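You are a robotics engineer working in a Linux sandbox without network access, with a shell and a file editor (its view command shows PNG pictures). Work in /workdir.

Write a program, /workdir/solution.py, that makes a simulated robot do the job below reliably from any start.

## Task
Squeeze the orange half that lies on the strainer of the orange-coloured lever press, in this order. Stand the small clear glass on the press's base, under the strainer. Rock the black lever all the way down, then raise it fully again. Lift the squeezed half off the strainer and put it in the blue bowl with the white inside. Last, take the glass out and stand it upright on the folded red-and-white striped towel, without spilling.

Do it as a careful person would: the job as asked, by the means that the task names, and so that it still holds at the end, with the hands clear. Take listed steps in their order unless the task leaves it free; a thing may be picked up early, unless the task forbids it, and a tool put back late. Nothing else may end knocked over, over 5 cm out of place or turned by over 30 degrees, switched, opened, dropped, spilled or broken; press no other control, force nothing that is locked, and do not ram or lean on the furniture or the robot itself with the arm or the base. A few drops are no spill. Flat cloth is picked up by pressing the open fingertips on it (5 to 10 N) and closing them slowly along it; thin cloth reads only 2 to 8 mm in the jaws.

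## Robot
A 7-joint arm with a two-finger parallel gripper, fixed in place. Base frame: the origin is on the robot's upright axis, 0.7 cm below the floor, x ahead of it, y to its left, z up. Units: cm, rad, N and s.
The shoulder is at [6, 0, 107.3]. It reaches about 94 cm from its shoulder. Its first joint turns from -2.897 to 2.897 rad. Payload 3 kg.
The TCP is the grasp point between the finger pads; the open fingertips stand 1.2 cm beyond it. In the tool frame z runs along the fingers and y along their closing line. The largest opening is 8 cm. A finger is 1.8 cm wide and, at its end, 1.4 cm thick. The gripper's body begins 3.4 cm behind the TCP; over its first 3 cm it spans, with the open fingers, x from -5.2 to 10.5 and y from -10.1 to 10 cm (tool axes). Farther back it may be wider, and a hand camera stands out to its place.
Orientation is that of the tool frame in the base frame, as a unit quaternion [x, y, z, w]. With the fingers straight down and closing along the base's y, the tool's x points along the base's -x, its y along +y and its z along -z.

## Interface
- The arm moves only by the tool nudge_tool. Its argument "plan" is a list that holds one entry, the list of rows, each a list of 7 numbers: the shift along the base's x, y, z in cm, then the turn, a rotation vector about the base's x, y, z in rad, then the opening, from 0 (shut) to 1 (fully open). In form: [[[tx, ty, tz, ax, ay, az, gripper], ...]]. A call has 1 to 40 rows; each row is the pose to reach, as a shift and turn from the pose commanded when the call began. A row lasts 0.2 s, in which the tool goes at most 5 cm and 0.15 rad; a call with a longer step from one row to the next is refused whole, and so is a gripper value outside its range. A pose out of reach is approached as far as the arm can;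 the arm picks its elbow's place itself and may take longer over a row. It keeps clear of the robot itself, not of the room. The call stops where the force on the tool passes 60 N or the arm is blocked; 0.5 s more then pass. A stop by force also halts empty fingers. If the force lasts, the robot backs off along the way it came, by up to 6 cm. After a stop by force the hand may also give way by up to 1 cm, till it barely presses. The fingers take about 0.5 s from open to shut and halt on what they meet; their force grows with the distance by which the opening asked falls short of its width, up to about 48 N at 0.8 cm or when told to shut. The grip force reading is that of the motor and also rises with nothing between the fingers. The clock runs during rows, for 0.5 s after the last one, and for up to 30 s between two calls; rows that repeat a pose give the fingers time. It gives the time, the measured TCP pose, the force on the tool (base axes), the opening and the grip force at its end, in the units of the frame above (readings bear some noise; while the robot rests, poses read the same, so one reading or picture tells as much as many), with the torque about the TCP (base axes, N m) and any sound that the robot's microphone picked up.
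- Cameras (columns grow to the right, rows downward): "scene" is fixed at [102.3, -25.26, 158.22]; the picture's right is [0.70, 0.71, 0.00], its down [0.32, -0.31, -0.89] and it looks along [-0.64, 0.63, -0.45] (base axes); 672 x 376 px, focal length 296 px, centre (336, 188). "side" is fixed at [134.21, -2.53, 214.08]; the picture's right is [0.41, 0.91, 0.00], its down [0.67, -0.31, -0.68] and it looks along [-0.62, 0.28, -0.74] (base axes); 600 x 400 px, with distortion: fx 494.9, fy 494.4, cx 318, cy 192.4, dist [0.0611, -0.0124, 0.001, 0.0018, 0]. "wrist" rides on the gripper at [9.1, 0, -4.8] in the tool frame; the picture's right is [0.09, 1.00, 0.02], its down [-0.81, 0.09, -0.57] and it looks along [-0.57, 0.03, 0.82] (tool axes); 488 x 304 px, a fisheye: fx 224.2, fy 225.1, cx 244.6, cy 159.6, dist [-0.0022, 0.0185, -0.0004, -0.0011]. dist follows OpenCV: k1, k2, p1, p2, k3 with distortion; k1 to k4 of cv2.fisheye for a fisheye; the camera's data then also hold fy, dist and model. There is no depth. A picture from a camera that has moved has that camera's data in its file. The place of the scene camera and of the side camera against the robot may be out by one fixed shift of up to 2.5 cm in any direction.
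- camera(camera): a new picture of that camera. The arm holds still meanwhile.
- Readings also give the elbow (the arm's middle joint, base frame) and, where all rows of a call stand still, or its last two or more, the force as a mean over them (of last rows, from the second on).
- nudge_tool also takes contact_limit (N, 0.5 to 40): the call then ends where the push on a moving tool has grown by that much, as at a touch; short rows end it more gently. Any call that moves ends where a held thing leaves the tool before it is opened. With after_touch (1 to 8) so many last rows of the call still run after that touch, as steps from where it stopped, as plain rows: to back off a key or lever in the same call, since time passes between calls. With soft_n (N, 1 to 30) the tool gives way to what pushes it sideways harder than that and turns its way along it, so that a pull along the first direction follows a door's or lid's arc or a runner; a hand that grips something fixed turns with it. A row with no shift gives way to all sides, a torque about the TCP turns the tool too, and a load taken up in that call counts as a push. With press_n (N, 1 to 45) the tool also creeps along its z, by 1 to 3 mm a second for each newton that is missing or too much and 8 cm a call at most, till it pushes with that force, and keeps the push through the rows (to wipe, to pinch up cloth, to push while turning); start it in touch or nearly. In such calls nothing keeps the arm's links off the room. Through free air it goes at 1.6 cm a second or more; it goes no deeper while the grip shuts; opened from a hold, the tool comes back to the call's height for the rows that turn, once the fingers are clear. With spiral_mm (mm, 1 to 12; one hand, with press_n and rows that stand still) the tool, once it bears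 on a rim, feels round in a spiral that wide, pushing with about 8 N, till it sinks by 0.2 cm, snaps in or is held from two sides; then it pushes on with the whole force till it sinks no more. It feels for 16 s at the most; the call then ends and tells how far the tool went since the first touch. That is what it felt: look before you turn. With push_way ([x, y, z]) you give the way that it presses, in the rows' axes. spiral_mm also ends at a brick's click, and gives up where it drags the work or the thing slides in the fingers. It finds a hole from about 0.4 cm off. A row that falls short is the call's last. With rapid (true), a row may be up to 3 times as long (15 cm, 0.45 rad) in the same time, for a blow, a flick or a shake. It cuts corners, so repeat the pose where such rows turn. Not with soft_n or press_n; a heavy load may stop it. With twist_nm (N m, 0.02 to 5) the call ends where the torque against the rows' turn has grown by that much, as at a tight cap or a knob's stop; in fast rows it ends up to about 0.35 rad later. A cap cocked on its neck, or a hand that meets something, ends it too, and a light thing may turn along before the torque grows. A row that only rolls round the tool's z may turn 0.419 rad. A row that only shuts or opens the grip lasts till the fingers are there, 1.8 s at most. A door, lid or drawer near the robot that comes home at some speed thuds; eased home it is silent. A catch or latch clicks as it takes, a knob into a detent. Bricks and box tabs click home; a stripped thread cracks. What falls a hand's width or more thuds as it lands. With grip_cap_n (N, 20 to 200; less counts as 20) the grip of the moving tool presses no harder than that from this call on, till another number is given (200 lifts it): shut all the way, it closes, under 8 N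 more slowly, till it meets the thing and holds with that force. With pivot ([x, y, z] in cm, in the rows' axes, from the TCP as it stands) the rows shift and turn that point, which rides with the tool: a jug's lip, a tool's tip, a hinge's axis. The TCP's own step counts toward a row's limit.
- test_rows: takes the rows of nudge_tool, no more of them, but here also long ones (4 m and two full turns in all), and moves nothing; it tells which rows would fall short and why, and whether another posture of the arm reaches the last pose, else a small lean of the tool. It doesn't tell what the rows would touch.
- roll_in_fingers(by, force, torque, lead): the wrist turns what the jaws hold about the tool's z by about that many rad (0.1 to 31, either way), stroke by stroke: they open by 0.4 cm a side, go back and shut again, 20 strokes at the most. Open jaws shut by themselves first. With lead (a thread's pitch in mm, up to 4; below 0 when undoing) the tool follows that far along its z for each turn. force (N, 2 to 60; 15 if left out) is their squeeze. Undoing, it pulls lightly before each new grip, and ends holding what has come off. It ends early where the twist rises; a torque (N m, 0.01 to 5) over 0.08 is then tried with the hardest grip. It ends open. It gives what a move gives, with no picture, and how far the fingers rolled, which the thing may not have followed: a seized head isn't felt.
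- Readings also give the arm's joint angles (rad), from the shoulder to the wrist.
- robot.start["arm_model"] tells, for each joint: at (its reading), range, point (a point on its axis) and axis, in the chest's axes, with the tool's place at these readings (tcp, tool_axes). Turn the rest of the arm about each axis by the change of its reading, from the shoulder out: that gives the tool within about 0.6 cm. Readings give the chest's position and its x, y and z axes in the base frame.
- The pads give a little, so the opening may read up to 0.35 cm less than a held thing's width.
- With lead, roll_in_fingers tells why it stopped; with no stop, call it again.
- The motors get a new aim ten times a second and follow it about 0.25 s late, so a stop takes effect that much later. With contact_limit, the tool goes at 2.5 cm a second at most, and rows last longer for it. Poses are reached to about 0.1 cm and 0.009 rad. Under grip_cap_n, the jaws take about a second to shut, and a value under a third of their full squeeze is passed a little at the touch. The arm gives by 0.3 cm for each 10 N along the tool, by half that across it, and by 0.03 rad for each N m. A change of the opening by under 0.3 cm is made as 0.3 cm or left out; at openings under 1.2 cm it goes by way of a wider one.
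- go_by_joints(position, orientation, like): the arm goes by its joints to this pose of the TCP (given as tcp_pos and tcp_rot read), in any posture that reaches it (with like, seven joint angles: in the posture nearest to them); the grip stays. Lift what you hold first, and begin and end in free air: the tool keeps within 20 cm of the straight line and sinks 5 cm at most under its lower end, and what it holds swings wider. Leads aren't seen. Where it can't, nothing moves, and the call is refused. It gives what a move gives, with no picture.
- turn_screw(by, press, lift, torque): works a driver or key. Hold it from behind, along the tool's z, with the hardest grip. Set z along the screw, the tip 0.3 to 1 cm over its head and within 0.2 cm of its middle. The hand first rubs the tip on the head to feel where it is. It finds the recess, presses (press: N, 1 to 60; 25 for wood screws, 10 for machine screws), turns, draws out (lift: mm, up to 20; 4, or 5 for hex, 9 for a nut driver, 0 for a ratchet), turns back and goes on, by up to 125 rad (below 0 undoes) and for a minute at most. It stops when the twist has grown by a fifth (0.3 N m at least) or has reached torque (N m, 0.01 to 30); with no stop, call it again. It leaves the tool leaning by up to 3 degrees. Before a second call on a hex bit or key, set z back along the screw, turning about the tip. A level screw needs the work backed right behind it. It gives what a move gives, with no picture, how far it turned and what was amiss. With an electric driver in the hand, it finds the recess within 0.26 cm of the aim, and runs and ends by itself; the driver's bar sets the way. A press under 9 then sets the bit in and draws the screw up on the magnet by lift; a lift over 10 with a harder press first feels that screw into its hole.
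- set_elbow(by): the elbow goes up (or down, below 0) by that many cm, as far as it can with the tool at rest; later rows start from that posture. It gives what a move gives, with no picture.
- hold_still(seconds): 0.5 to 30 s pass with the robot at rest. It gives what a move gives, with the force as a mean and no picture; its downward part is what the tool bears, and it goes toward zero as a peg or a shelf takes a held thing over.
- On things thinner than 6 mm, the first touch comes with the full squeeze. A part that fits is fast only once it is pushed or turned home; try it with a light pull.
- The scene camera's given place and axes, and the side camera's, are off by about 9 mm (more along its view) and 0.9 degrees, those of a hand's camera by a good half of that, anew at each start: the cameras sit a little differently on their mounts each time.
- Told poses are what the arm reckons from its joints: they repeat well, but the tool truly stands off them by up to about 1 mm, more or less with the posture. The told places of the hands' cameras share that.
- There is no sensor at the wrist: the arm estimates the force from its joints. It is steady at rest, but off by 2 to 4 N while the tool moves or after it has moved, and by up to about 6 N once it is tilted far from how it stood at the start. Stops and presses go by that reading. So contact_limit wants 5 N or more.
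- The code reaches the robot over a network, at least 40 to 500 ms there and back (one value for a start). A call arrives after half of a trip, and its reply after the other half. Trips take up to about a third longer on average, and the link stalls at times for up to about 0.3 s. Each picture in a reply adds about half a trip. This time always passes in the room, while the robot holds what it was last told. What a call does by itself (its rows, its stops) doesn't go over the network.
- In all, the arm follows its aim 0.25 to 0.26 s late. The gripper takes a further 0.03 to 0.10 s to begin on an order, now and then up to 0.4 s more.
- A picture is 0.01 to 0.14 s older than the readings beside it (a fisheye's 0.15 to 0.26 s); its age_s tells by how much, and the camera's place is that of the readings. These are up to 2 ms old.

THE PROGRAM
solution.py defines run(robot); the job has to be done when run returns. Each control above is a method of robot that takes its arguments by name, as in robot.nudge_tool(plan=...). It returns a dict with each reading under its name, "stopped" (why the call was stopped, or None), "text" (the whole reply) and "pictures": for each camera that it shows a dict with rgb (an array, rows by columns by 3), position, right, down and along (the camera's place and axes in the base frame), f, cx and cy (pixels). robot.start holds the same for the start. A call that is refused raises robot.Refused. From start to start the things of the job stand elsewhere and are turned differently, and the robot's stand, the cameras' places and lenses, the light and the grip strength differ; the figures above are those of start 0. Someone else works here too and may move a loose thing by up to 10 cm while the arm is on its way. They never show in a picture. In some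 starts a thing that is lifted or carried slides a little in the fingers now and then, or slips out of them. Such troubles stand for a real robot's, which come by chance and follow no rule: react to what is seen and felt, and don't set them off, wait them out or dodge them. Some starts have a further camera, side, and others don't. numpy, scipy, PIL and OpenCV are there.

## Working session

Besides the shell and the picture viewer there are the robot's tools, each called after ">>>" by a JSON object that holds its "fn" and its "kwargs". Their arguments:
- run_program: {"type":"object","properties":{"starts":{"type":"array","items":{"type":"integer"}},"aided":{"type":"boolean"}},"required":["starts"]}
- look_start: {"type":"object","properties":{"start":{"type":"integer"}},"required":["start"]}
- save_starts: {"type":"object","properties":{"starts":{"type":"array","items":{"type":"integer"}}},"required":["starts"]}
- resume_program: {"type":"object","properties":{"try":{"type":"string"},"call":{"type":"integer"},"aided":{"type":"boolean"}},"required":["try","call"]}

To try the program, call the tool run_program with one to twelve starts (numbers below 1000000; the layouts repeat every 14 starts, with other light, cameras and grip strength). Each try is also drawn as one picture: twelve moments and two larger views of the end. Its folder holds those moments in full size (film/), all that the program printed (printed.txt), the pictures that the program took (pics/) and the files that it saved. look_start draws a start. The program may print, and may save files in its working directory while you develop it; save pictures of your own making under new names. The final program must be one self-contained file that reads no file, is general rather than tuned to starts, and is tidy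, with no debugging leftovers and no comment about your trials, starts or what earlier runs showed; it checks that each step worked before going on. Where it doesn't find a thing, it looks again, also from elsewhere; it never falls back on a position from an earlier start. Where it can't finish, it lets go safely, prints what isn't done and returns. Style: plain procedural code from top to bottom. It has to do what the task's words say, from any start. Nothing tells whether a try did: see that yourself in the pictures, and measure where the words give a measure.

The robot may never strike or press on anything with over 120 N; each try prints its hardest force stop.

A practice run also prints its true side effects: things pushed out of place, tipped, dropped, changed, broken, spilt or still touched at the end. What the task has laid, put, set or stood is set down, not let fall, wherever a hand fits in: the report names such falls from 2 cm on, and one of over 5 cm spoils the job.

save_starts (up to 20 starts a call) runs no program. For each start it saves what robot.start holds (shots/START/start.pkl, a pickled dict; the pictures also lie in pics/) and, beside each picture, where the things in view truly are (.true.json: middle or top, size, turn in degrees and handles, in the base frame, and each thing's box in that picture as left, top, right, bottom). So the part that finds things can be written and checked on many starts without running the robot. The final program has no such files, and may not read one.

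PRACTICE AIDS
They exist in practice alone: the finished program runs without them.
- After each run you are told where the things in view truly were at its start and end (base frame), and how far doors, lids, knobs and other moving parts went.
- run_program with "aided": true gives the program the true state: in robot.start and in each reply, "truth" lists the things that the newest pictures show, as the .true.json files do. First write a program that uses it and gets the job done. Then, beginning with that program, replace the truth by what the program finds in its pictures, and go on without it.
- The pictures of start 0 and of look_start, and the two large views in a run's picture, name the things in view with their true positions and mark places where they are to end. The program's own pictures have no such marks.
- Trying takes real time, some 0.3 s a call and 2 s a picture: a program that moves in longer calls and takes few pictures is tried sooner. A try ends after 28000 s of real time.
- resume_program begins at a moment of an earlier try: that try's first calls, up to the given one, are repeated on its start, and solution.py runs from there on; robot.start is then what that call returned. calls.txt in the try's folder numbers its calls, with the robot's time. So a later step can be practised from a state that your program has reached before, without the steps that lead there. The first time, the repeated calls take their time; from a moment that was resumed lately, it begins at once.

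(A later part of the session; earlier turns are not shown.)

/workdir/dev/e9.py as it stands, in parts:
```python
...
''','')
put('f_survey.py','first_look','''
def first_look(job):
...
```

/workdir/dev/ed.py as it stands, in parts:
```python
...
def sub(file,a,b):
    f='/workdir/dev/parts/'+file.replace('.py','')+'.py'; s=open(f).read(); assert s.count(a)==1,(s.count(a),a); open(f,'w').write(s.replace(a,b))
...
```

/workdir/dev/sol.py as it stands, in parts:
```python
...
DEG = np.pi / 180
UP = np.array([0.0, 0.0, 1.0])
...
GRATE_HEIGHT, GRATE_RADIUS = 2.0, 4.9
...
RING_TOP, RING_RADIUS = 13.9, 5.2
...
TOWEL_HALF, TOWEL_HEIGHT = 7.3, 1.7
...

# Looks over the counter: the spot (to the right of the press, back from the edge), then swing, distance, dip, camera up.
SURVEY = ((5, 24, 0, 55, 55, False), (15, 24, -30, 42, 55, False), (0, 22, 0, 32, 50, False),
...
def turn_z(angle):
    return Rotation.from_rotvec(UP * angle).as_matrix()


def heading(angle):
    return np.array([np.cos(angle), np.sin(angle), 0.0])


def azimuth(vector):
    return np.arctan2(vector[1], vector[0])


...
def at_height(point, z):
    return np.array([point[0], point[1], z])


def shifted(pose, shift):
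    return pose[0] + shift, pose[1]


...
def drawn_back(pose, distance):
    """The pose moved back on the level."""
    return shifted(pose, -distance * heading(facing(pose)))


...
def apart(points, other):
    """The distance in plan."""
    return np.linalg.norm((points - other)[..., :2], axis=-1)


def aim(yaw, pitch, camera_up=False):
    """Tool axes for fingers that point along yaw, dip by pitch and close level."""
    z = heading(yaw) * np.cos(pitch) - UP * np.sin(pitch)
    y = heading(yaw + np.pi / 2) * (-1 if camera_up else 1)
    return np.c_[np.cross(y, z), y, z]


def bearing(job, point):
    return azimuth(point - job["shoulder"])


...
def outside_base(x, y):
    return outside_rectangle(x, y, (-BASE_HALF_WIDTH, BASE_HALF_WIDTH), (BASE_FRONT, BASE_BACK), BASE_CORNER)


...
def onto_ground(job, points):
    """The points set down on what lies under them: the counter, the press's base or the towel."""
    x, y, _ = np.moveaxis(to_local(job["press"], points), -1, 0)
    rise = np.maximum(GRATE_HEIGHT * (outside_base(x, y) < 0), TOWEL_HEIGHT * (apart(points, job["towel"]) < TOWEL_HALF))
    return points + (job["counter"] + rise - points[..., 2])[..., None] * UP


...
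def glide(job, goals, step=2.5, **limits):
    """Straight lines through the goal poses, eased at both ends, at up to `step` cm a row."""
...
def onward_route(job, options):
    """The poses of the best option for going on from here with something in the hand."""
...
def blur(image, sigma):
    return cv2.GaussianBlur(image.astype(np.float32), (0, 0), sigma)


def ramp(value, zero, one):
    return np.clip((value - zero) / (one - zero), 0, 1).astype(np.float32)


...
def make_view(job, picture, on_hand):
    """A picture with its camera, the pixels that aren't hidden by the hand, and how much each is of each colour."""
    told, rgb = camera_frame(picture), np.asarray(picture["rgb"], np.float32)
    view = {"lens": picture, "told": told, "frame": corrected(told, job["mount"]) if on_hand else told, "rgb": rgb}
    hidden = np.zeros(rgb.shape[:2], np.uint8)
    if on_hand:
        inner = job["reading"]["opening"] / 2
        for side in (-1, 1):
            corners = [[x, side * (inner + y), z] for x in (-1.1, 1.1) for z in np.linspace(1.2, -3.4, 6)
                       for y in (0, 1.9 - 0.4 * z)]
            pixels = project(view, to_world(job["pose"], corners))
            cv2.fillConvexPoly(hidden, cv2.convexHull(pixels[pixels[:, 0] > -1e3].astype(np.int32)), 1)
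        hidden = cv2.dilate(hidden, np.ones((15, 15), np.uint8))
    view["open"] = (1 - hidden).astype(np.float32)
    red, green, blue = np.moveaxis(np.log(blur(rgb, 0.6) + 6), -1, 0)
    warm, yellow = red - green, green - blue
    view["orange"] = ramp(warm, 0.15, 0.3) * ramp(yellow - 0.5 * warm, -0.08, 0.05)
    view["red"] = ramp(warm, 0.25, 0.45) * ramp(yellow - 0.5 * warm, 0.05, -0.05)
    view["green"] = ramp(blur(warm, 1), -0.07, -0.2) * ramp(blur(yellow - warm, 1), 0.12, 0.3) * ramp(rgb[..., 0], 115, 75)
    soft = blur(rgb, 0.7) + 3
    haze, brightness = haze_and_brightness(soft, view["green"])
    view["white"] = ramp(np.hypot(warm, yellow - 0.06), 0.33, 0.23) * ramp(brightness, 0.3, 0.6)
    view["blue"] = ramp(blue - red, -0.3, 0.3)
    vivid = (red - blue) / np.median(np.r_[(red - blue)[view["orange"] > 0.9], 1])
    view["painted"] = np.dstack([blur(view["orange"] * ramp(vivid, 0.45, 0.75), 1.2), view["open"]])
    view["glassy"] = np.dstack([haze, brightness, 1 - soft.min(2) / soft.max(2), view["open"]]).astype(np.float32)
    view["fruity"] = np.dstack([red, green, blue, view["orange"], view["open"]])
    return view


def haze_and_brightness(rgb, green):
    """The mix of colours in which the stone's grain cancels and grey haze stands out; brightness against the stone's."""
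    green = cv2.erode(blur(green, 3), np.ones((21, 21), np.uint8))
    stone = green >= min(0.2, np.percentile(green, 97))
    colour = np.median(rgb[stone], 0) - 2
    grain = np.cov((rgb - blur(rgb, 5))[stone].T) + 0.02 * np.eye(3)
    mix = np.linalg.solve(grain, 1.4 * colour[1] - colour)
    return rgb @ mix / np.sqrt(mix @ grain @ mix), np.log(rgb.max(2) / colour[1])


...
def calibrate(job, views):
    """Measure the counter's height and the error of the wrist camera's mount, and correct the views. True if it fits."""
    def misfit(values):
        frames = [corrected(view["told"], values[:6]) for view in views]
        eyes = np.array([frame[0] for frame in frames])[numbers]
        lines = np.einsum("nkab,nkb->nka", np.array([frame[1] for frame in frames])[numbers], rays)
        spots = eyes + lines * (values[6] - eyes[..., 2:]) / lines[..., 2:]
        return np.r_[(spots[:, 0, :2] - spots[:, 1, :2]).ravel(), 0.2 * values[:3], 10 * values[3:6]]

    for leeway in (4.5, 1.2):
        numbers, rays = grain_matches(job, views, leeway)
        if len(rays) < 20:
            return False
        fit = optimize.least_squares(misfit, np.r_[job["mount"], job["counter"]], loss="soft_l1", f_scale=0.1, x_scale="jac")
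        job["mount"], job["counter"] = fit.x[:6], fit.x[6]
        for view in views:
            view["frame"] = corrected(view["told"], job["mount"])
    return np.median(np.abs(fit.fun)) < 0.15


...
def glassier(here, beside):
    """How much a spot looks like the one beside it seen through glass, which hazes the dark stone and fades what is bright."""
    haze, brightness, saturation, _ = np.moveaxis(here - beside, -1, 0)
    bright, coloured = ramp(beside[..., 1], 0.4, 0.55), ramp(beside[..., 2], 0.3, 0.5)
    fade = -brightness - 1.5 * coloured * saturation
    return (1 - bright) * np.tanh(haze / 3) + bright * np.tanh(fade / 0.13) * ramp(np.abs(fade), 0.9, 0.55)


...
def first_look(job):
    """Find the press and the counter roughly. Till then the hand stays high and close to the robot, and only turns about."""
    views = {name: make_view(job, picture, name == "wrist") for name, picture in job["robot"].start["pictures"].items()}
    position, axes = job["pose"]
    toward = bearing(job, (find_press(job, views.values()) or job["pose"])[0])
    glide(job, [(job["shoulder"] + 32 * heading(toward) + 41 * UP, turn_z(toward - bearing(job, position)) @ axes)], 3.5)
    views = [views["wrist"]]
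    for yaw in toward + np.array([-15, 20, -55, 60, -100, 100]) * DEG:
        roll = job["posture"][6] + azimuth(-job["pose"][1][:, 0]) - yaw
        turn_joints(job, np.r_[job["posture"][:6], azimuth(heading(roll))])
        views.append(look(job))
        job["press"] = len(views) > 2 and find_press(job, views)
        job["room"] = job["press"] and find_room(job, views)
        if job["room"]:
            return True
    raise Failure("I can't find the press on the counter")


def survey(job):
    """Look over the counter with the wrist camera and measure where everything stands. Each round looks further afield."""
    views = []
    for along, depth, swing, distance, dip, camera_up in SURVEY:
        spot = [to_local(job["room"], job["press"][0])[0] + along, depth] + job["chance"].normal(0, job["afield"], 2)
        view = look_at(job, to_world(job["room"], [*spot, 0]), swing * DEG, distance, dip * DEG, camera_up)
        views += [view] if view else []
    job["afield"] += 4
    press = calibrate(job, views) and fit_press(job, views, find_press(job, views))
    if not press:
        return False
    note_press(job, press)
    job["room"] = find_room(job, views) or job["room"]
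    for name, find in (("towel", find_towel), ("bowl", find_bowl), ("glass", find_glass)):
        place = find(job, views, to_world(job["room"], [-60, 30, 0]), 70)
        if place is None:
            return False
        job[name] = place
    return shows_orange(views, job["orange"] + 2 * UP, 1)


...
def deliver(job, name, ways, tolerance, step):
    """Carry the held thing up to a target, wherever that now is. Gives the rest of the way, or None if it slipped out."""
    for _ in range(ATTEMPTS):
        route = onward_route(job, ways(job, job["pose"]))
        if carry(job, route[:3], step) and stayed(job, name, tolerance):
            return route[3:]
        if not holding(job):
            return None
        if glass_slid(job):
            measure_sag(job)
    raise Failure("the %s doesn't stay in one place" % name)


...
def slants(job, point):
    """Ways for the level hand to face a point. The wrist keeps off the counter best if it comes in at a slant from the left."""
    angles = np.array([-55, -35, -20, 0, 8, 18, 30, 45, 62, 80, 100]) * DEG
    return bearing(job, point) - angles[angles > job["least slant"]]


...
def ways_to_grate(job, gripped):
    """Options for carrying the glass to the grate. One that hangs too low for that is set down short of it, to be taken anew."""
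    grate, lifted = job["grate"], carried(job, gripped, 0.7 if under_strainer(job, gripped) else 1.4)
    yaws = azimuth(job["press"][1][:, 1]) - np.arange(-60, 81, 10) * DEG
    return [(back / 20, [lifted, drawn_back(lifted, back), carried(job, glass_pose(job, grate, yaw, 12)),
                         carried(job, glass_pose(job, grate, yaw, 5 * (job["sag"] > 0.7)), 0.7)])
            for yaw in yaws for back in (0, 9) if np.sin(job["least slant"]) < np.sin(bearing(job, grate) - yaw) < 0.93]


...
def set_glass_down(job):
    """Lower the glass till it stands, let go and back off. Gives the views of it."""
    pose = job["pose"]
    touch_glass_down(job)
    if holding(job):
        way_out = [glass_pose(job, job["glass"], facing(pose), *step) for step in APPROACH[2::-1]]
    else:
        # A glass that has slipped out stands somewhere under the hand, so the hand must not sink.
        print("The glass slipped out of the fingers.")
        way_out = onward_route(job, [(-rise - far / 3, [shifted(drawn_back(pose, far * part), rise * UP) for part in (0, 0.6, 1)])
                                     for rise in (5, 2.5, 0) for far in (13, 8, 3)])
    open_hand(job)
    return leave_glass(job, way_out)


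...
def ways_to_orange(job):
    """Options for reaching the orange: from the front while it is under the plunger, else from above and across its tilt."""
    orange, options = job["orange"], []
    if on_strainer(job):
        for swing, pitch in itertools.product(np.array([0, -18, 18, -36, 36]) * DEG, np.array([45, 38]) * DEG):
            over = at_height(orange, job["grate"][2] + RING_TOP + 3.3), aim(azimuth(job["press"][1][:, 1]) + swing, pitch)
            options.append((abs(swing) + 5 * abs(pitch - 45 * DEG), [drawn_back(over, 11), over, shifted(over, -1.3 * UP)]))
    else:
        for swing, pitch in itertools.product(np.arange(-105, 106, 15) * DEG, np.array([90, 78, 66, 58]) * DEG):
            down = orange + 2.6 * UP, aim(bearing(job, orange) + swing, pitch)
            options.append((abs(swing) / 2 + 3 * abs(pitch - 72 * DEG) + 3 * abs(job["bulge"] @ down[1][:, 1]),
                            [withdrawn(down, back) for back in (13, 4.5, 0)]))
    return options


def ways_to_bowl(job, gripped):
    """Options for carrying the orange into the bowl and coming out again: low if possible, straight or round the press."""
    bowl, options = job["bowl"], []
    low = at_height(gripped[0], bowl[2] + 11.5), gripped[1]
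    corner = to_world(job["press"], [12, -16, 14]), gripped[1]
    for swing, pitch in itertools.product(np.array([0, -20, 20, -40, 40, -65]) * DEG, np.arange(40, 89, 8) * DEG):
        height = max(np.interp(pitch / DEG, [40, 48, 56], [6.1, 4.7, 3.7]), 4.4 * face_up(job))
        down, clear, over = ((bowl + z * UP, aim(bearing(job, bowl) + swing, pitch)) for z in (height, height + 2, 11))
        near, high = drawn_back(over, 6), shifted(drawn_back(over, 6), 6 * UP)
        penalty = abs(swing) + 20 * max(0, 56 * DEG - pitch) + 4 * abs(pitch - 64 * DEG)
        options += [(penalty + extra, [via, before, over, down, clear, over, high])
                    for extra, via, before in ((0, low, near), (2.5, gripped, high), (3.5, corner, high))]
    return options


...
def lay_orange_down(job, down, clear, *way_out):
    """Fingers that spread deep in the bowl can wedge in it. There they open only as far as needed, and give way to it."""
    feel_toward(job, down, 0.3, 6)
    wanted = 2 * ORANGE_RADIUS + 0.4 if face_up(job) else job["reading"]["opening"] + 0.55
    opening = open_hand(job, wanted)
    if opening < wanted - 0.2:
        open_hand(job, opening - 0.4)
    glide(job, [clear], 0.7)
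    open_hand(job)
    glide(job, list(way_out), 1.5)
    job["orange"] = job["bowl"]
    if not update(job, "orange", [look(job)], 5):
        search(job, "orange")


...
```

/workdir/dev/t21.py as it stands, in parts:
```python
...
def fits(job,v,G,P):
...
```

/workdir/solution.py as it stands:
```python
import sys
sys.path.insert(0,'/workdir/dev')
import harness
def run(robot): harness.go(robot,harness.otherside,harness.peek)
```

```bash
cd /workdir/dev && cat ed.py && python3 - <<'E'
from ed import *
sub('a_head','# Looks over the counter: the spot (to the right of the press, back from the edge), then swing, distance, dip, camera up.','# Looks over the counter: the spot (right of the press, back from the edge), then swing, distance, dip, camera up.')
sub('b_geom','''    rise = np.maximum(GRATE_HEIGHT * (outside_base(x, y) < 0), TOWEL_HEIGHT * (apart(points, job["towel"]) < TOWEL_HALF))
''','''    on_base, on_towel = outside_base(x, y) < 0, apart(points, job["towel"]) < TOWEL_HALF
    rise = np.maximum(GRATE_HEIGHT * on_base, TOWEL_HEIGHT * on_towel)
''')
sub('d_cam','''    view["green"] = ramp(blur(warm, 1), -0.07, -0.2) * ramp(blur(yellow - warm, 1), 0.12, 0.3) * ramp(rgb[..., 0], 115, 75)
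''','''    dark = ramp(rgb[..., 0], 115, 75)
    view["green"] = ramp(blur(warm, 1), -0.07, -0.2) * ramp(blur(yellow - warm, 1), 0.12, 0.3) * dark
''')
sub('d_cam','''"""The mix of colours in which the stone's grain cancels and grey haze stands out; brightness against the stone's."""''','''"""The colour mix in which the stone's grain cancels and grey haze stands out; brightness against the stone's."""''')
sub('d_cam','''"""Measure the counter's height and the error of the wrist camera's mount, and correct the views. True if it fits."""''','''"""Measure the counter's height and the wrist camera's mounting error, and correct the views. True if it fits."""''')
sub('d_cam','''        fit = optimize.least_squares(misfit, np.r_[job["mount"], job["counter"]], loss="soft_l1", f_scale=0.1, x_scale="jac")
''','''        guess = np.r_[job["mount"], job["counter"]]
        fit = optimize.least_squares(misfit, guess, loss="soft_l1", f_scale=0.1, x_scale="jac")
''')
sub('e_find','''"""How much a spot looks like the one beside it seen through glass, which hazes the dark stone and fades what is bright."""''','''"""How much a spot looks like its neighbour behind glass, which hazes the dark stone and fades what is bright."""''')
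sub('f_survey','''"""Find the press and the counter roughly. Till then the hand stays high and close to the robot, and only turns about."""''','''"""Find the press and the counter roughly. Till then the hand only turns about, high up and close to the robot."""''')
sub('f_survey','''    glide(job, [(job["shoulder"] + 32 * heading(toward) + 41 * UP, turn_z(toward - bearing(job, position)) @ axes)], 3.5)
''','''    lookout = job["shoulder"] + 32 * heading(toward) + 41 * UP, turn_z(toward - bearing(job, position)) @ axes
    glide(job, [lookout], 3.5)
''')
sub('f_survey','''"""Look over the counter with the wrist camera and measure where everything stands. Each round looks further afield."""''','''"""Look over the counter and measure where everything stands. Each round looks further afield."""''')
sub('g_task','''"""Carry the held thing up to a target, wherever that now is. Gives the rest of the way, or None if it slipped out."""''','''"""Carry the held thing up to a target, wherever that now is. Gives the rest of the way; None if it slipped out."""''')
sub('g_task','''"""Ways for the level hand to face a point. The wrist keeps off the counter best if it comes in at a slant from the left."""''','''"""Ways for the level hand to face a point. The wrist clears the counter best at a slant from the left."""''')
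sub('g_task','''"""Options for carrying the glass to the grate. One that hangs too low for that is set down short of it, to be taken anew."""''','''"""Options for carrying the glass to the grate. One that hangs too low is set down short of it and taken anew."""''')
sub('g_task','''        way_out = onward_route(job, [(-rise - far / 3, [shifted(drawn_back(pose, far * part), rise * UP) for part in (0, 0.6, 1)])
                                     for rise in (5, 2.5, 0) for far in (13, 8, 3)])
''','''        options = [(-rise - far / 3, [shifted(drawn_back(pose, far * part), rise * UP) for part in (0, 0.6, 1)])
                   for rise in (5, 2.5, 0) for far in (13, 8, 3)]
        way_out = onward_route(job, options)
''')
sub('g_task','''"""Options for reaching the orange: from the front while it is under the plunger, else from above and across its tilt."""''','''"""Options for reaching the orange: from the front under the plunger, else from above and across its tilt."""''')
sub('g_task','''        for swing, pitch in itertools.product(np.array([0, -18, 18, -36, 36]) * DEG, np.array([45, 38]) * DEG):
            over = at_height(orange, job["grate"][2] + RING_TOP + 3.3), aim(azimuth(job["press"][1][:, 1]) + swing, pitch)
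            options.append((abs(swing) + 5 * abs(pitch - 45 * DEG), [drawn_back(over, 11), over, shifted(over, -1.3 * UP)]))
''','''        ahead = azimuth(job["press"][1][:, 1])
        for swing, pitch in itertools.product(np.array([0, -18, 18, -36, 36]) * DEG, np.array([45, 38]) * DEG):
            over = at_height(orange, job["grate"][2] + RING_TOP + 3.3), aim(ahead + swing, pitch)
            options.append((abs(swing) + 5 * abs(pitch - 45 * DEG),
                            [drawn_back(over, 11), over, shifted(over, -1.3 * UP)]))
''')
sub('g_task','''"""Options for carrying the orange into the bowl and coming out again: low if possible, straight or round the press."""''','''"""Options for carrying the orange into the bowl and coming out: low if possible, straight or round the press."""''')
sub('g_task','''"""Fingers that spread deep in the bowl can wedge in it. There they open only as far as needed, and give way to it."""''','''"""Fingers that spread deep in the bowl can wedge in it, so they open only as far as needed, and give way to it."""''')
E
./build.sh; awk 'length>120{print FILENAME": "FNR": "length}' sol.py; diff <(cat parts_v6_debug/*.py) sol.py | grep -c '^[<>]'
export OMP_NUM_THREADS=1 OPENBLAS_NUM_THREADS=1; timeout 500 python fake.py none 0 3 2>&1 | tail -8
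```

```text
import re
def put(file,name,text):
    """replace top-level def `name` in parts/file by text"""
    f='/workdir/dev/parts/'+file.replace('.py','')+'.py'; s=open(f).read()
    m=re.search(r'^def '+name+r'\(.*?(?=^\n\n(?:def |# ---|class )|\Z)',s,re.S|re.M)
    assert m,name
    text=text.strip('\n')
    s=s[:m.start()]+text+'\n'+s[m.end():] if text else s[:m.start()-2]+s[m.end():]
    open(f,'w').write(s)
def sub(file,a,b):
    f='/workdir/dev/parts/'+file.replace('.py','')+'.py'; s=open(f).read(); assert s.count(a)==1,(s.count(a),a); open(f,'w').write(s.replace(a,b))
def add(file,text):
    open('/workdir/dev/parts/'+file.replace('.py','')+'.py','a').write('\n\n'+text.strip('\n')+'\n')
55
none 3 of 3
```

```bash
cd /workdir && cp dev/sol.py solution.py && cp -r dev/parts dev/parts_v7 && grep -n "open(\|truth\|import \|/workdir\|pickle" solution.py
```

```text
6:import itertools
8:import cv2
9:import numpy as np
10:from scipy import ndimage, optimize
11:from scipy.spatial.transform import Rotation
```

>>> {"fn": "run_program", "kwargs": {"starts": [210,211,212,213,214,215,216,217,218,219,220,221], "aided": false}}

```text
start 210: the program ran to its end; ended at 321 s after 147 calls; force stops 0; side effects: none; picture: runs/027_start210/film.png
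truly, at the start (base frame, cm): juice glass middle [19.5, 40.1, 96.5], turned -15.0 degrees; citrus press stand top [55.4, 60.9, 94.1], turned 6.0 degrees; citrus press lever middle [55.3, 62.0, 124.8], turned to -62.0 degrees (shut -62.0, open 0.0); orange half middle [55.4, 61.2, 109.0], turned 96.0 degrees; cereal bowl middle [76.3, 29.8, 95.1], turned -45.0 degrees; folded tea towel middle [21.7, 74.6, 92.9], turned -128.0 degrees
truly, at the end (base frame, cm): juice glass middle [21.3, 73.5, 98.2], turned 47.0 degrees; citrus press stand top [55.4, 60.9, 94.1], turned 6.0 degrees; citrus press lever middle [55.2, 62.0, 124.8], turned to -62.0 degrees (shut -62.0, open 0.0); orange half middle [76.2, 30.1, 94.4], turned 23.0 degrees; cereal bowl middle [76.2, 30.2, 95.1], turned -45.0 degrees; folded tea towel middle [21.7, 74.6, 92.9], turned -128.0 degrees; outlet reset button middle [5.4, 89.1, 114.3], slid to -0.0 (shut 0.0, open 0.2); outlet test button middle [3.7, 89.2, 114.3], slid to -0.0 (shut 0.0, open 0.2)
truly, parts that move: citrus press lever turns from -62 (shut) to 0 (open) degrees: -62 at the start, -62 to -0 on the way, -62 at the end; dishwasher start button slides from 0 (shut) to 3 (open) mm: -0 at the start, -0 to -0 on the way, -0 at the end; flatware drawer slides from 0 (shut) to 440 (open) mm: 0 at the start, 0 to 0 on the way, 0 at the end; dishwasher cycle button slides from 0 (shut) to 3 (open) mm: -0 at the start, -0 to -0 on the way, -0 at the end; outlet reset button slides from 0 (shut) to 2 (open) mm: -0 at the start, -0 to -0 on the way, -0 at the end; outlet test button slides from 0 (shut) to 2 (open) mm: -0 at the start, -0 to -0 on the way, -0 at the end
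Done.

start 211: the program ran to its end; ended at 285 s after 140 calls; force stops 0; side effects: none; picture: runs/027_start211/film.png
truly, at the start (base frame, cm): juice glass middle [77.2, 28.9, 95.4], turned 159.0 degrees; citrus press stand top [75.8, 13.5, 93.0], turned -95.0 degrees; citrus press lever middle [76.9, 13.4, 123.8], turned to -62.0 degrees (shut -62.0, open 0.0); orange half middle [76.1, 13.4, 108.0], turned -5.0 degrees; cereal bowl middle [84.1, -8.0, 94.0], turned 4.0 degrees; folded tea towel middle [77.8, 45.4, 91.9], turned 175.0 degrees
truly, at the end (base frame, cm): juice glass middle [76.8, 45.2, 97.0], turned 180.0 degrees; citrus press stand top [75.8, 13.5, 93.0], turned -95.0 degrees; citrus press lever middle [77.0, 13.4, 123.8], turned to -62.0 degrees (shut -62.0, open 0.0); orange half middle [84.2, -7.9, 93.4], turned 35.0 degrees; cereal bowl middle [84.1, -8.0, 94.0], turned 4.0 degrees; folded tea towel middle [77.8, 45.4, 91.9], turned 175.0 degrees; dishwasher cycle button middle [45.4, 43.9, 80.7], slid to -0.0 (shut 0.0, open 0.3); citrus press middle [70.1, 13.9, 102.4], turned -95.0 degrees; dishwasher start button middle [45.7, 31.9, 80.7], slid to -0.0 (shut 0.0, open 0.3); outlet reset button middle [107.9, 56.2, 113.2], slid to -0.0 (shut 0.0, open 0.2); outlet test button middle [107.9, 57.9, 113.2], slid to -0.0 (shut 0.0, open 0.2)
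truly, parts that move: citrus press lever turns from -62 (shut) to 0 (open) degrees: -62 at the start, -62 to -0 on the way, -62 at the end; dishwasher start button slides from 0 (shut) to 3 (open) mm: -0 at the start, -0 to -0 on the way, -0 at the end; dishwasher cycle button slides from 0 (shut) to 3 (open) mm: -0 at the start, -0 to -0 on the way, -0 at the end; outlet reset button slides from 0 (shut) to 2 (open) mm: -0 at the start, -0 to -0 on the way, -0 at the end; flatware drawer slides from 0 (shut) to 440 (open) mm: 0 at the start, 0 to 0 on the way, 0 at the end; outlet test button slides from 0 (shut) to 2 (open) mm: -0 at the start, -0 to -0 on the way, -0 at the end
Done.

start 212: the program ran to its end; ended at 279 s after 147 calls; force stops 0; side effects: none; picture: runs/027_start212/film.png
truly, at the start (base frame, cm): juice glass middle [61.0, -30.8, 94.7], turned -61.0 degrees; citrus press stand top [35.9, -63.3, 92.4], turned -145.0 degrees; citrus press lever middle [36.5, -64.3, 123.2], turned to -62.0 degrees (shut -62.0, open 0.0); orange half middle [36.0, -63.6, 107.4], turned -55.0 degrees; cereal bowl middle [16.7, -72.0, 93.4], turned -26.0 degrees; folded tea towel middle [70.3, -42.5, 91.3], turned -70.0 degrees
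truly, at the end (base frame, cm): juice glass middle [69.7, -42.0, 96.3], turned -57.0 degrees; citrus press stand top [35.9, -63.3, 92.4], turned -146.0 degrees; citrus press lever middle [36.6, -64.3, 123.2], turned to -62.0 degrees (shut -62.0, open 0.0); orange half middle [16.7, -72.0, 92.8], turned -61.0 degrees; cereal bowl middle [16.8, -71.9, 93.4], turned -26.0 degrees; folded tea towel middle [70.3, -42.5, 91.3], turned -70.0 degrees; outlet reset button middle [93.1, -43.5, 112.7], slid to -0.0 (shut 0.0, open 0.2); outlet test button middle [94.2, -42.2, 112.7], slid to -0.0 (shut 0.0, open 0.2)
truly, parts that move: citrus press lever turns from -62 (shut) to 0 (open) degrees: -62 at the start, -62 to 0 on the way, -62 at the end; flatware drawer slides from 0 (shut) to 440 (open) mm: 29.9 at the start, 29.9 to 29.9 on the way, 29.9 at the end; dishwasher start button slides from 0 (shut) to 3 (open) mm: -0 at the start, -0 to -0 on the way, -0 at the end; outlet reset button slides from 0 (shut) to 2 (open) mm: -0 at the start, -0 to -0 on the way, -0 at the end; outlet test button slides from 0 (shut) to 2 (open) mm: -0 at the start, -0 to -0 on the way, -0 at the end
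Done.

start 213: the program ran to its end; ended at 292 s after 149 calls; force stops 0; side effects: none; picture: runs/027_start213/film.png
truly, at the start (base frame, cm): juice glass middle [34.8, 31.0, 94.8], turned -20.0 degrees; citrus press stand top [60.2, 40.3, 92.5], turned -27.0 degrees; citrus press lever middle [60.7, 41.3, 123.2], turned to -62.0 degrees (shut -62.0, open 0.0); orange half middle [60.3, 40.5, 107.4], turned 63.0 degrees; cereal bowl middle [72.2, 21.0, 93.5], turned 19.0 degrees; folded tea towel middle [26.5, 62.8, 91.3], turned 14.0 degrees
truly, at the end (base frame, cm): juice glass middle [26.6, 62.7, 96.4], turned 46.0 degrees; citrus press stand top [60.2, 40.3, 92.5], turned -27.0 degrees; citrus press lever middle [60.7, 41.3, 123.2], turned to -62.0 degrees (shut -62.0, open 0.0); orange half middle [72.1, 20.9, 92.8], turned -2.0 degrees; cereal bowl middle [72.1, 21.0, 93.5], turned 19.0 degrees; folded tea towel middle [26.5, 62.8, 91.3], turned 14.0 degrees; dishwasher start button middle [6.7, 51.3, 80.1], slid to -0.0 (shut 0.0, open 0.3); dishwasher cycle button middle [-1.7, 59.9, 80.1], slid to -0.0 (shut 0.0, open 0.3)
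truly, parts that move: citrus press lever turns from -62 (shut) to 0 (open) degrees: -62 at the start, -62 to 0 on the way, -62 at the end; flatware drawer slides from 0 (shut) to 440 (open) mm: 0 at the start, 0 to 0 on the way, 0 at the end; dishwasher start button slides from 0 (shut) to 3 (open) mm: -0 at the start, -0 to -0 on the way, -0 at the end; dishwasher cycle button slides from 0 (shut) to 3 (open) mm: -0 at the start, -0 to -0 on the way, -0 at the end
Done.

start 214: the program ran to its end; ended at 321 s after 141 calls; force stops 0; side effects: none; picture: runs/027_start214/film.png
truly, at the start (base frame, cm): juice glass middle [65.7, -23.4, 94.9], turned -36.0 degrees; citrus press stand top [61.3, -59.8, 92.6], turned -129.0 degrees; citrus press lever middle [62.2, -60.5, 123.4], turned to -62.0 degrees (shut -62.0, open 0.0); orange half middle [61.5, -60.0, 107.6], turned -39.0 degrees; cereal bowl middle [33.6, -85.1, 93.6], turned -104.0 degrees; folded tea towel middle [88.0, -34.4, 91.5], turned 132.0 degrees
truly, at the end (base frame, cm): juice glass middle [86.9, -33.8, 96.6], turned -18.0 degrees; citrus press stand top [61.3, -59.7, 92.6], turned -130.0 degrees; citrus press lever middle [62.2, -60.4, 123.4], turned to -62.0 degrees (shut -62.0, open 0.0); orange half middle [33.9, -85.1, 93.0], turned -92.0 degrees; cereal bowl middle [34.0, -85.1, 93.6], turned -104.0 degrees; folded tea towel middle [88.0, -34.4, 91.5], turned 132.0 degrees; dishwasher cycle button middle [64.4, -5.6, 80.3], slid to -0.0 (shut 0.0, open 0.3); dishwasher start button middle [55.6, -13.7, 80.3], slid to -0.0 (shut 0.0, open 0.3); outlet reset button middle [114.6, -44.9, 112.9], slid to -0.0 (shut 0.0, open 0.2); outlet test button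 middle [115.8, -43.7, 112.9], slid to -0.0 (shut 0.0, open 0.2); citrus press middle [56.9, -56.1, 102.1], turned -130.0 degrees; side plate middle [111.5, -25.2, 141.4], turned -140.0 degrees; side plate middle [111.5, -25.2, 142.0], turned -138.0 degrees; side plate middle [111.5, -25.2, 142.6], turned -121.0 degrees
truly, parts that move: citrus press lever turns from -62 (shut) to 0 (open) degrees: -62 at the start, -62 to -0 on the way, -62 at the end; dishwasher start button slides from 0 (shut) to 3 (open) mm: -0 at the start, -0 to -0 on the way, -0 at the end; flatware drawer slides from 0 (shut) to 440 (open) mm: 0 at the start, 0 to 0 on the way, 0 at the end; dishwasher cycle button slides from 0 (shut) to 3 (open) mm: -0 at the start, -0 to -0 on the way, -0 at the end; outlet reset button slides from 0 (shut) to 2 (open) mm: -0 at the start, -0 to -0 on the way, -0 at the end; outlet test button slides from 0 (shut) to 2 (open) mm: -0 at the start, -0 to -0 on the way, -0 at the end
Done.

start 215: the program ran to its end; ended at 280 s after 156 calls; force stops 0; side effects: none; picture: runs/027_start215/film.png
truly, at the start (base frame, cm): juice glass middle [63.2, -27.1, 94.9], turned -125.0 degrees; citrus press stand top [55.2, -48.8, 92.4], turned -139.0 degrees; citrus press lever middle [55.9, -49.6, 123.2], turned to -62.0 degrees (shut -62.0, open 0.0); orange half middle [55.4, -49.0, 107.4], turned -49.0 degrees; cereal bowl middle [31.1, -69.9, 93.4], turned 70.0 degrees; folded tea towel middle [86.0, -33.7, 91.3], turned -92.0 degrees
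truly, at the end (base frame, cm): juice glass middle [85.3, -33.3, 96.6], turned -95.0 degrees; citrus press stand top [55.2, -48.7, 92.4], turned -139.0 degrees; citrus press lever middle [56.0, -49.6, 123.2], turned to -62.0 degrees (shut -62.0, open 0.0); orange half middle [31.3, -69.9, 92.8], turned -90.0 degrees; cereal bowl middle [31.3, -69.8, 93.4], turned 70.0 degrees; folded tea towel middle [86.0, -33.7, 91.3], turned -92.0 degrees; citrus press middle [51.5, -44.4, 101.8], turned -139.0 degrees; outlet reset button middle [117.6, -23.7, 112.6], slid to -0.0 (shut 0.0, open 0.2); outlet test button middle [118.6, -22.4, 112.6], slid to -0.0 (shut 0.0, open 0.2)
truly, parts that move: citrus press lever turns from -62 (shut) to 0 (open) degrees: -62 at the start, -62 to 0 on the way, -62 at the end; flatware drawer slides from 0 (shut) to 440 (open) mm: 0 at the start, 0 to 0 on the way, 0 at the end; dishwasher start button slides from 0 (shut) to 3 (open) mm: -0 at the start, -0 to -0 on the way, -0 at the end; dishwasher cycle button slides from 0 (shut) to 3 (open) mm: -0 at the start, -0 to -0 on the way, -0 at the end; outlet reset button slides from 0 (shut) to 2 (open) mm: -0 at the start, -0 to -0 on the way, -0 at the end; outlet test button slides from 0 (shut) to 2 (open) mm: -0 at the start, -0 to -0 on the way, -0 at the end
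Done.

start 216: the program ran to its end; ended at 266 s after 139 calls; force stops 0; side effects: none; picture: runs/027_start216/film.png
truly, at the start (base frame, cm): juice glass middle [30.7, 23.4, 96.0], turned -166.0 degrees; citrus press stand top [61.4, 30.1, 93.8], turned -31.0 degrees; citrus press lever middle [62.0, 31.0, 124.5], turned to -62.0 degrees (shut -62.0, open 0.0); orange half middle [61.6, 30.3, 108.7], turned 59.0 degrees; cereal bowl middle [80.4, 14.7, 94.8], turned -50.0 degrees; folded tea towel middle [44.5, 58.1, 92.6], turned -179.0 degrees
truly, at the end (base frame, cm): juice glass middle [44.6, 57.4, 97.7], turned -80.0 degrees; citrus press stand top [61.4, 30.0, 93.8], turned -31.0 degrees; citrus press lever middle [62.0, 31.0, 124.5], turned to -62.0 degrees (shut -62.0, open 0.0); orange half middle [80.5, 14.8, 94.1], turned 32.0 degrees; cereal bowl middle [80.4, 14.7, 94.8], turned -50.0 degrees; folded tea towel middle [44.5, 58.1, 92.6], turned -179.0 degrees; outlet reset button middle [48.0, 84.1, 114.0], slid to -0.0 (shut 0.0, open 0.2); outlet test button middle [46.7, 85.2, 114.0], slid to -0.0 (shut 0.0, open 0.2); citrus press middle [58.5, 25.1, 103.2], turned -31.0 degrees; dishwasher cycle button middle [17.2, 28.4, 81.4], slid to -0.0 (shut 0.0, open 0.3); dishwasher start button middle [26.6, 20.9, 81.4], slid to -0.0 (shut 0.0, open 0.3)
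truly, parts that move: citrus press lever turns from -62 (shut) to 0 (open) degrees: -62 at the start, -62 to 0 on the way, -62 at the end; dishwasher start button slides from 0 (shut) to 3 (open) mm: -0 at the start, -0 to -0 on the way, -0 at the end; dishwasher cycle button slides from 0 (shut) to 3 (open) mm: -0 at the start, -0 to -0 on the way, -0 at the end; flatware drawer slides from 0 (shut) to 440 (open) mm: 0 at the start, 0 to 0 on the way, 0 at the end; outlet reset button slides from 0 (shut) to 2 (open) mm: -0 at the start, -0 to -0 on the way, -0 at the end; outlet test button slides from 0 (shut) to 2 (open) mm: -0 at the start, -0 to -0 on the way, -0 at the end
Done.

start 217: the program ran to its end; ended at 341 s after 173 calls; force stops 0; side effects: none; picture: runs/027_start217/film.png
truly, at the start (base frame, cm): juice glass middle [46.8, 9.5, 94.7], turned 1.0 degrees; citrus press stand top [75.4, -9.2, 92.5], turned -76.0 degrees; citrus press lever middle [76.5, -8.9, 123.3], turned to -62.0 degrees (shut -62.0, open 0.0); orange half middle [75.7, -9.1, 107.5], turned 14.0 degrees; cereal bowl middle [59.4, -33.9, 93.5], turned 101.0 degrees; folded tea towel middle [77.7, 23.1, 91.4], turned 31.0 degrees
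truly, at the end (base frame, cm): juice glass middle [76.9, 22.5, 96.4], turned 67.0 degrees; citrus press stand top [75.4, -9.1, 92.5], turned -77.0 degrees; citrus press lever middle [76.5, -8.8, 123.3], turned to -62.0 degrees (shut -62.0, open 0.0); orange half middle [59.5, -34.0, 92.9], turned -74.0 degrees; cereal bowl middle [59.4, -33.9, 93.5], turned 101.0 degrees; folded tea towel middle [78.1, 23.0, 91.4], turned 31.0 degrees; dishwasher start button middle [43.4, 34.7, 80.2], slid to -0.0 (shut 0.0, open 0.3); citrus press middle [69.8, -10.4, 101.9], turned -77.0 degrees
truly, parts that move: citrus press lever turns from -62 (shut) to 0 (open) degrees: -62 at the start, -62 to -0 on the way, -62 at the end; flatware drawer slides from 0 (shut) to 440 (open) mm: 0 at the start, 0 to 0 on the way, 0 at the end; dishwasher start button slides from 0 (shut) to 3 (open) mm: -0 at the start, -0 to -0 on the way, -0 at the end; dishwasher cycle button slides from 0 (shut) to 3 (open) mm: -0 at the start, -0 to -0 on the way, -0 at the end
Done.

start 218: the program ran to its end; ended at 308 s after 145 calls; force stops 0; side effects: none; picture: runs/027_start218/film.png
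truly, at the start (base frame, cm): juice glass middle [7.6, 61.1, 96.2], turned 8.0 degrees; citrus press stand top [23.8, 45.2, 93.5], turned -34.0 degrees; citrus press lever middle [24.4, 46.2, 124.3], turned to -62.0 degrees (shut -62.0, open 0.0); orange half middle [23.9, 45.5, 108.5], turned 56.0 degrees; cereal bowl middle [42.6, 35.9, 94.5], turned 118.0 degrees; folded tea towel middle [-0.5, 80.7, 92.4], turned 150.0 degrees
truly, at the end (base frame, cm): juice glass middle [-0.2, 80.4, 97.8], turned 39.0 degrees; citrus press stand top [23.8, 45.2, 93.5], turned -34.0 degrees; citrus press lever middle [24.4, 46.2, 124.3], turned to -62.0 degrees (shut -62.0, open 0.0); orange half middle [42.7, 35.8, 93.9], turned 42.0 degrees; cereal bowl middle [42.6, 35.8, 94.5], turned 118.0 degrees; folded tea towel middle [-0.5, 80.7, 92.4], turned 150.0 degrees; citrus press middle [20.6, 40.5, 103.0], turned -34.0 degrees; outlet reset button middle [10.5, 108.4, 113.8], slid to -0.0 (shut 0.0, open 0.2); outlet test button middle [9.2, 109.5, 113.8], slid to -0.0 (shut 0.0, open 0.2); side plate middle [-8.6, 102.6, 142.3], turned -42.0 degrees
truly, parts that move: citrus press lever turns from -62 (shut) to 0 (open) degrees: -62 at the start, -62 to 0 on the way, -62 at the end; flatware drawer slides from 0 (shut) to 440 (open) mm: 0 at the start, 0 to 0 on the way, 0 at the end; dishwasher start button slides from 0 (shut) to 3 (open) mm: -0 at the start, -0 to -0 on the way, -0 at the end; dishwasher cycle button slides from 0 (shut) to 3 (open) mm: -0 at the start, -0 to -0 on the way, -0 at the end; outlet reset button slides from 0 (shut) to 2 (open) mm: -0 at the start, -0 to -0 on the way, -0 at the end; outlet test button slides from 0 (shut) to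 2 (open) mm: -0 at the start, -0 to -0 on the way, -0 at the end
Done.

start 219: the program ran to its end; ended at 299 s after 160 calls; force stops 0; side effects: none; picture: runs/027_start219/film.png
truly, at the start (base frame, cm): juice glass middle [34.0, 13.5, 95.1], turned 123.0 degrees; citrus press stand top [62.7, -15.4, 92.7], turned -93.0 degrees; citrus press lever middle [63.9, -15.5, 123.4], turned to -62.0 degrees (shut -62.0, open 0.0); orange half middle [63.0, -15.5, 107.6], turned -3.0 degrees; cereal bowl middle [59.3, -36.3, 93.7], turned -16.0 degrees; folded tea towel middle [71.6, 29.2, 91.5], turned -100.0 degrees
truly, at the end (base frame, cm): juice glass middle [71.1, 28.8, 96.8], turned 179.0 degrees; citrus press stand top [62.7, -15.3, 92.7], turned -94.0 degrees; citrus press lever middle [63.9, -15.4, 123.4], turned to -62.0 degrees (shut -62.0, open 0.0); orange half middle [59.3, -36.1, 93.0], turned -34.0 degrees; cereal bowl middle [59.4, -36.1, 93.7], turned -16.0 degrees; folded tea towel middle [71.5, 29.2, 91.5], turned -100.0 degrees; outlet reset button middle [88.0, 57.9, 112.9], slid to -0.0 (shut 0.0, open 0.2); outlet test button middle [87.8, 59.6, 112.9], slid to -0.0 (shut 0.0, open 0.2); dishwasher start button middle [27.8, 29.1, 80.3], slid to -0.0 (shut 0.0, open 0.3)
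truly, parts that move: citrus press lever turns from -62 (shut) to 0 (open) degrees: -62 at the start, -62 to 0 on the way, -62 at the end; flatware drawer slides from 0 (shut) to 440 (open) mm: 0 at the start, 0 to 0 on the way, 0 at the end; dishwasher start button slides from 0 (shut) to 3 (open) mm: -0 at the start, -0 to -0 on the way, -0 at the end; dishwasher cycle button slides from 0 (shut) to 3 (open) mm: -0 at the start, -0 to -0 on the way, -0 at the end; outlet reset button slides from 0 (shut) to 2 (open) mm: -0 at the start, -0 to -0 on the way, -0 at the end; outlet test button slides from 0 (shut) to 2 (open) mm: -0 at the start, -0 to -0 on the way, -0 at the end
Done.

start 220: the program ran to its end; ended at 306 s after 147 calls; force stops 0; side effects: none; picture: runs/027_start220/film.png
truly, at the start (base frame, cm): juice glass middle [64.7, -13.4, 96.2], turned -47.0 degrees; citrus press stand top [46.6, -45.4, 93.8], turned -156.0 degrees; citrus press lever middle [47.1, -46.5, 124.5], turned to -62.0 degrees (shut -62.0, open 0.0); orange half middle [46.8, -45.7, 108.8], turned -66.0 degrees; cereal bowl middle [23.8, -57.7, 94.8], turned 125.0 degrees; folded tea towel middle [81.8, -21.1, 92.7], turned -117.0 degrees
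truly, at the end (base frame, cm): juice glass middle [81.1, -21.3, 97.9], turned -37.0 degrees; citrus press stand top [46.7, -45.4, 93.8], turned -157.0 degrees; citrus press lever middle [47.1, -46.4, 124.5], turned to -62.0 degrees (shut -62.0, open 0.0); orange half middle [23.7, -57.8, 94.2], turned -73.0 degrees; cereal bowl middle [23.7, -57.7, 94.8], turned 125.0 degrees; folded tea towel middle [81.8, -21.1, 92.7], turned -117.0 degrees; dishwasher start button middle [53.3, -8.0, 81.4], slid to -0.0 (shut 0.0, open 0.3)
truly, parts that move: citrus press lever turns from -62 (shut) to 0 (open) degrees: -62 at the start, -62 to 0 on the way, -62 at the end; dishwasher start button slides from 0 (shut) to 3 (open) mm: -0 at the start, -0 to -0 on the way, -0 at the end; dishwasher cycle button slides from 0 (shut) to 3 (open) mm: -0 at the start, -0 to -0 on the way, -0 at the end; flatware drawer slides from 0 (shut) to 440 (open) mm: 70.4 at the start, 70.4 to 70.4 on the way, 70.4 at the end; outlet reset button slides from 0 (shut) to 2 (open) mm: -0 at the start, -0 to -0 on the way, -0 at the end; outlet test button slides from 0 (shut) to 2 (open) mm: -0 at the start, -0 to -0 on the way, -0 at the end
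Done.

start 221: the program ran to its end; ended at 312 s after 150 calls; force stops 0; side effects: none; picture: runs/027_start221/film.png
truly, at the start (base frame, cm): juice glass middle [47.3, 49.3, 96.2], turned 136.0 degrees; citrus press stand top [56.0, 9.5, 93.4], turned -84.0 degrees; citrus press lever middle [57.1, 9.7, 124.1], turned to -62.0 degrees (shut -62.0, open 0.0); orange half middle [56.3, 9.6, 108.4], turned 6.0 degrees; cereal bowl middle [45.6, -18.0, 94.4], turned 111.0 degrees; folded tea towel middle [76.2, 30.3, 92.3], turned 0.0 degrees
truly, at the end (base frame, cm): juice glass middle [77.0, 29.9, 97.9], turned 119.0 degrees; citrus press stand top [56.0, 9.5, 93.4], turned -84.0 degrees; citrus press lever middle [57.2, 9.7, 124.1], turned to -62.0 degrees (shut -62.0, open 0.0); orange half middle [45.5, -18.2, 93.8], turned -65.0 degrees; cereal bowl middle [45.5, -18.0, 94.4], turned 111.0 degrees; folded tea towel middle [76.3, 30.3, 92.3], turned 0.0 degrees; citrus press middle [50.3, 8.9, 102.8], turned -84.0 degrees; outlet reset button middle [84.8, 71.0, 113.6], slid to -0.0 (shut 0.0, open 0.2); outlet test button middle [84.7, 72.7, 113.6], slid to -0.0 (shut 0.0, open 0.2)
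truly, parts that move: citrus press lever turns from -62 (shut) to 0 (open) degrees: -62 at the start, -62 to 0 on the way, -62 at the end; flatware drawer slides from 0 (shut) to 440 (open) mm: 0 at the start, 0 to 0 on the way, 0 at the end; dishwasher start button slides from 0 (shut) to 3 (open) mm: -0 at the start, -0 to -0 on the way, -0 at the end; outlet reset button slides from 0 (shut) to 2 (open) mm: -0 at the start, -0 to -0 on the way, -0 at the end; outlet test button slides from 0 (shut) to 2 (open) mm: -0 at the start, -0 to -0 on the way, -0 at the end
Done.
```

View /workdir/runs/027_start217/film.png

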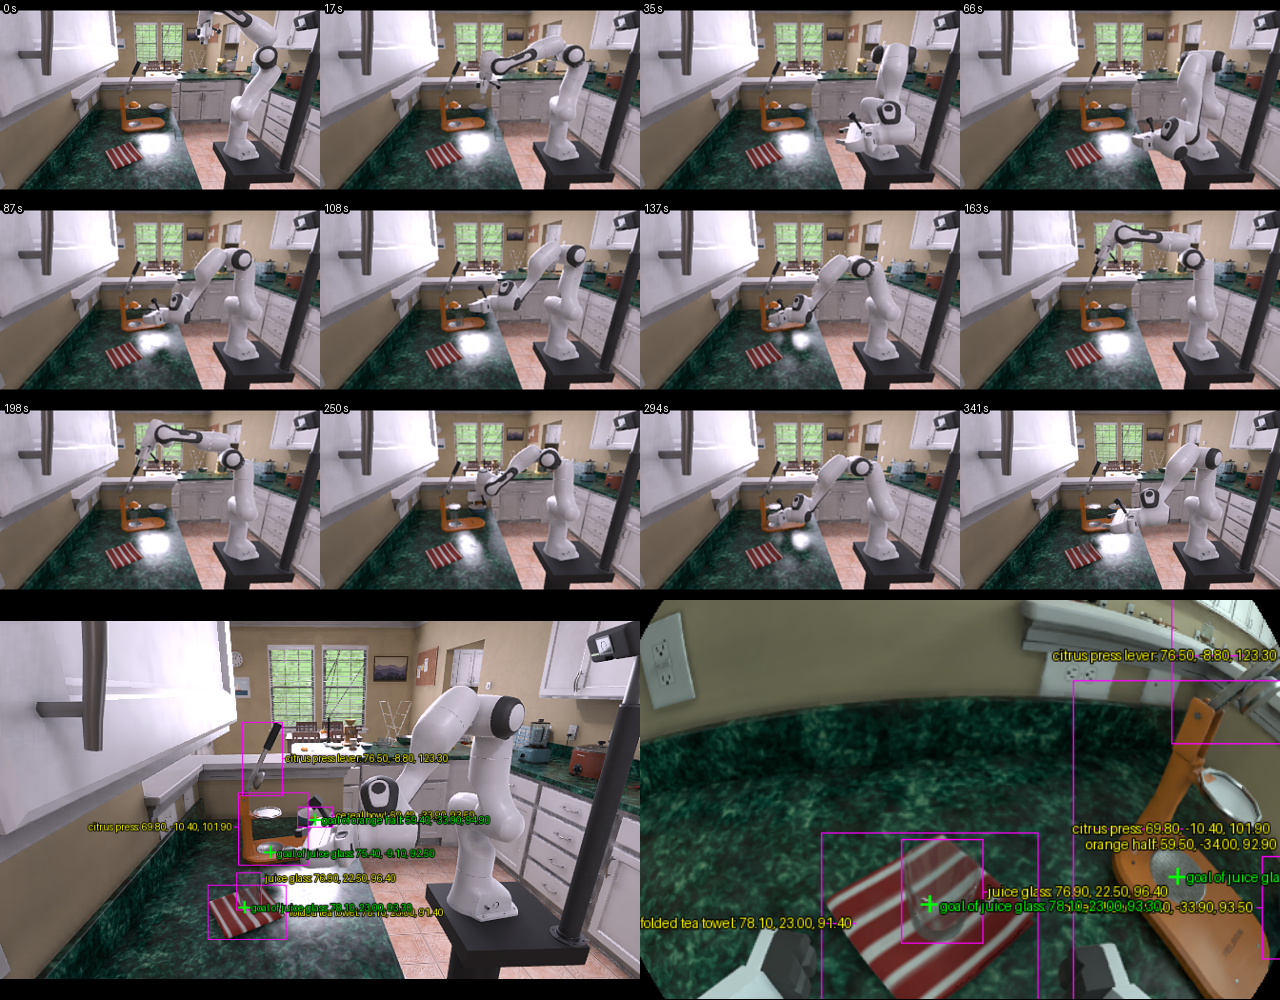

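```bash
cd /workdir; ls runs/027_start217 runs/027_start217/film; ls runs/027_start217/pics | wc -l; cat runs/027_start217/calls.txt | cut -c1-160 | sed -n 1,180p | awk '{print}' | head -180 | cut -c1-110 | tail -130
```

```text
runs/027_start217:
calls.txt
film
film.png
pics
printed.txt
solution.py

runs/027_start217/film:
00_0s.png
01_17s.png
02_35s.png
03_66s.png
04_87s.png
05_108s.png
06_137s.png
07_163s.png
08_198s.png
09_250s.png
10_294s.png
11_341s.png
84
44 66.3 s camera
45 69.1 s nudge_tool
46 71.2 s nudge_tool
47 73.1 s nudge_tool
48 80.4 s nudge_tool
49 83.8 s nudge_tool
50 85.1 s nudge_tool
51 87.2 s nudge_tool
52 87.4 s camera
53 91.4 s nudge_tool
54 96.6 s nudge_tool
55 97.9 s nudge_tool
56 100.0 s nudge_tool
57 102.4 s nudge_tool
58 102.5 s camera
59 104.9 s nudge_tool
60 105.0 s camera
61 107.8 s nudge_tool
62 108.0 s camera
63 109.8 s go_by_joints
64 110.8 s nudge_tool
65 111.9 s nudge_tool
66 112.0 s camera
67 116.0 s nudge_tool
68 116.1 s camera
69 119.6 s nudge_tool
70 119.7 s camera
71 121.7 s nudge_tool
72 121.8 s camera
73 124.6 s nudge_tool
74 126.7 s nudge_tool
75 127.7 s nudge_tool
76 130.6 s nudge_tool
77 130.7 s camera
78 136.7 s nudge_tool
79 138.9 s nudge_tool
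80 140.3 s nudge_tool
81 142.3 s nudge_tool
82 144.7 s nudge_tool
83 144.8 s camera
84 147.2 s nudge_tool
85 147.3 s camera
86 150.1 s nudge_tool
87 150.2 s camera
88 153.7 s go_by_joints
89 155.6 s go_by_joints
90 157.4 s go_by_joints
91 158.5 s nudge_tool
92 162.8 s nudge_tool
93 165.0 s nudge_tool
94 172.1 s nudge_tool
95 172.2 s camera
96 174.8 s nudge_tool
97 175.9 s nudge_tool
98 176.9 s nudge_tool
99 178.0 s nudge_tool
100 179.0 s nudge_tool
101 180.1 s nudge_tool
102 181.1 s nudge_tool
103 182.2 s nudge_tool
104 183.2 s nudge_tool
105 184.2 s nudge_tool
106 185.3 s nudge_tool
107 186.3 s nudge_tool
108 189.0 s hold_still
109 197.6 s nudge_tool
110 201.2 s nudge_tool
111 203.2 s nudge_tool
112 206.4 s go_by_joints
113 207.7 s go_by_joints
114 209.7 s go_by_joints
115 210.7 s nudge_tool
116 216.1 s nudge_tool
117 220.2 s nudge_tool
118 221.6 s nudge_tool
119 222.7 s nudge_tool
120 225.3 s nudge_tool
121 226.6 s nudge_tool
122 228.6 s nudge_tool
123 230.2 s nudge_tool
124 232.3 s nudge_tool
125 234.9 s nudge_tool
126 237.7 s nudge_tool
127 239.9 s nudge_tool
128 242.8 s nudge_tool
129 245.4 s nudge_tool
130 250.1 s nudge_tool
131 252.1 s nudge_tool
132 252.3 s camera
133 258.4 s nudge_tool
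134 260.4 s nudge_tool
135 261.8 s nudge_tool
136 263.7 s nudge_tool
137 267.4 s nudge_tool
138 267.5 s camera
139 270.9 s go_by_joints
140 272.9 s go_by_joints
141 274.0 s nudge_tool
142 275.0 s nudge_tool
143 275.1 s camera
144 279.1 s nudge_tool
145 279.3 s camera
146 282.7 s nudge_tool
147 282.9 s camera
148 284.8 s nudge_tool
149 285.0 s camera
150 287.8 s nudge_tool
151 289.8 s nudge_tool
152 291.8 s nudge_tool
153 293.1 s nudge_tool
154 294.5 s nudge_tool
155 295.9 s nudge_tool
156 300.4 s nudge_tool
157 309.0 s nudge_tool
158 313.6 s nudge_tool
159 316.2 s nudge_tool
160 317.6 s nudge_tool
161 319.9 s nudge_tool
162 320.0 s camera
163 326.0 s nudge_tool
164 326.1 s camera
165 329.4 s nudge_tool
166 330.8 s nudge_tool
167 332.8 s nudge_tool
168 335.3 s nudge_tool
169 335.4 s camera
170 337.8 s nudge_tool
171 337.9 s camera
172 340.7 s nudge_tool
173 340.8 s camera
```

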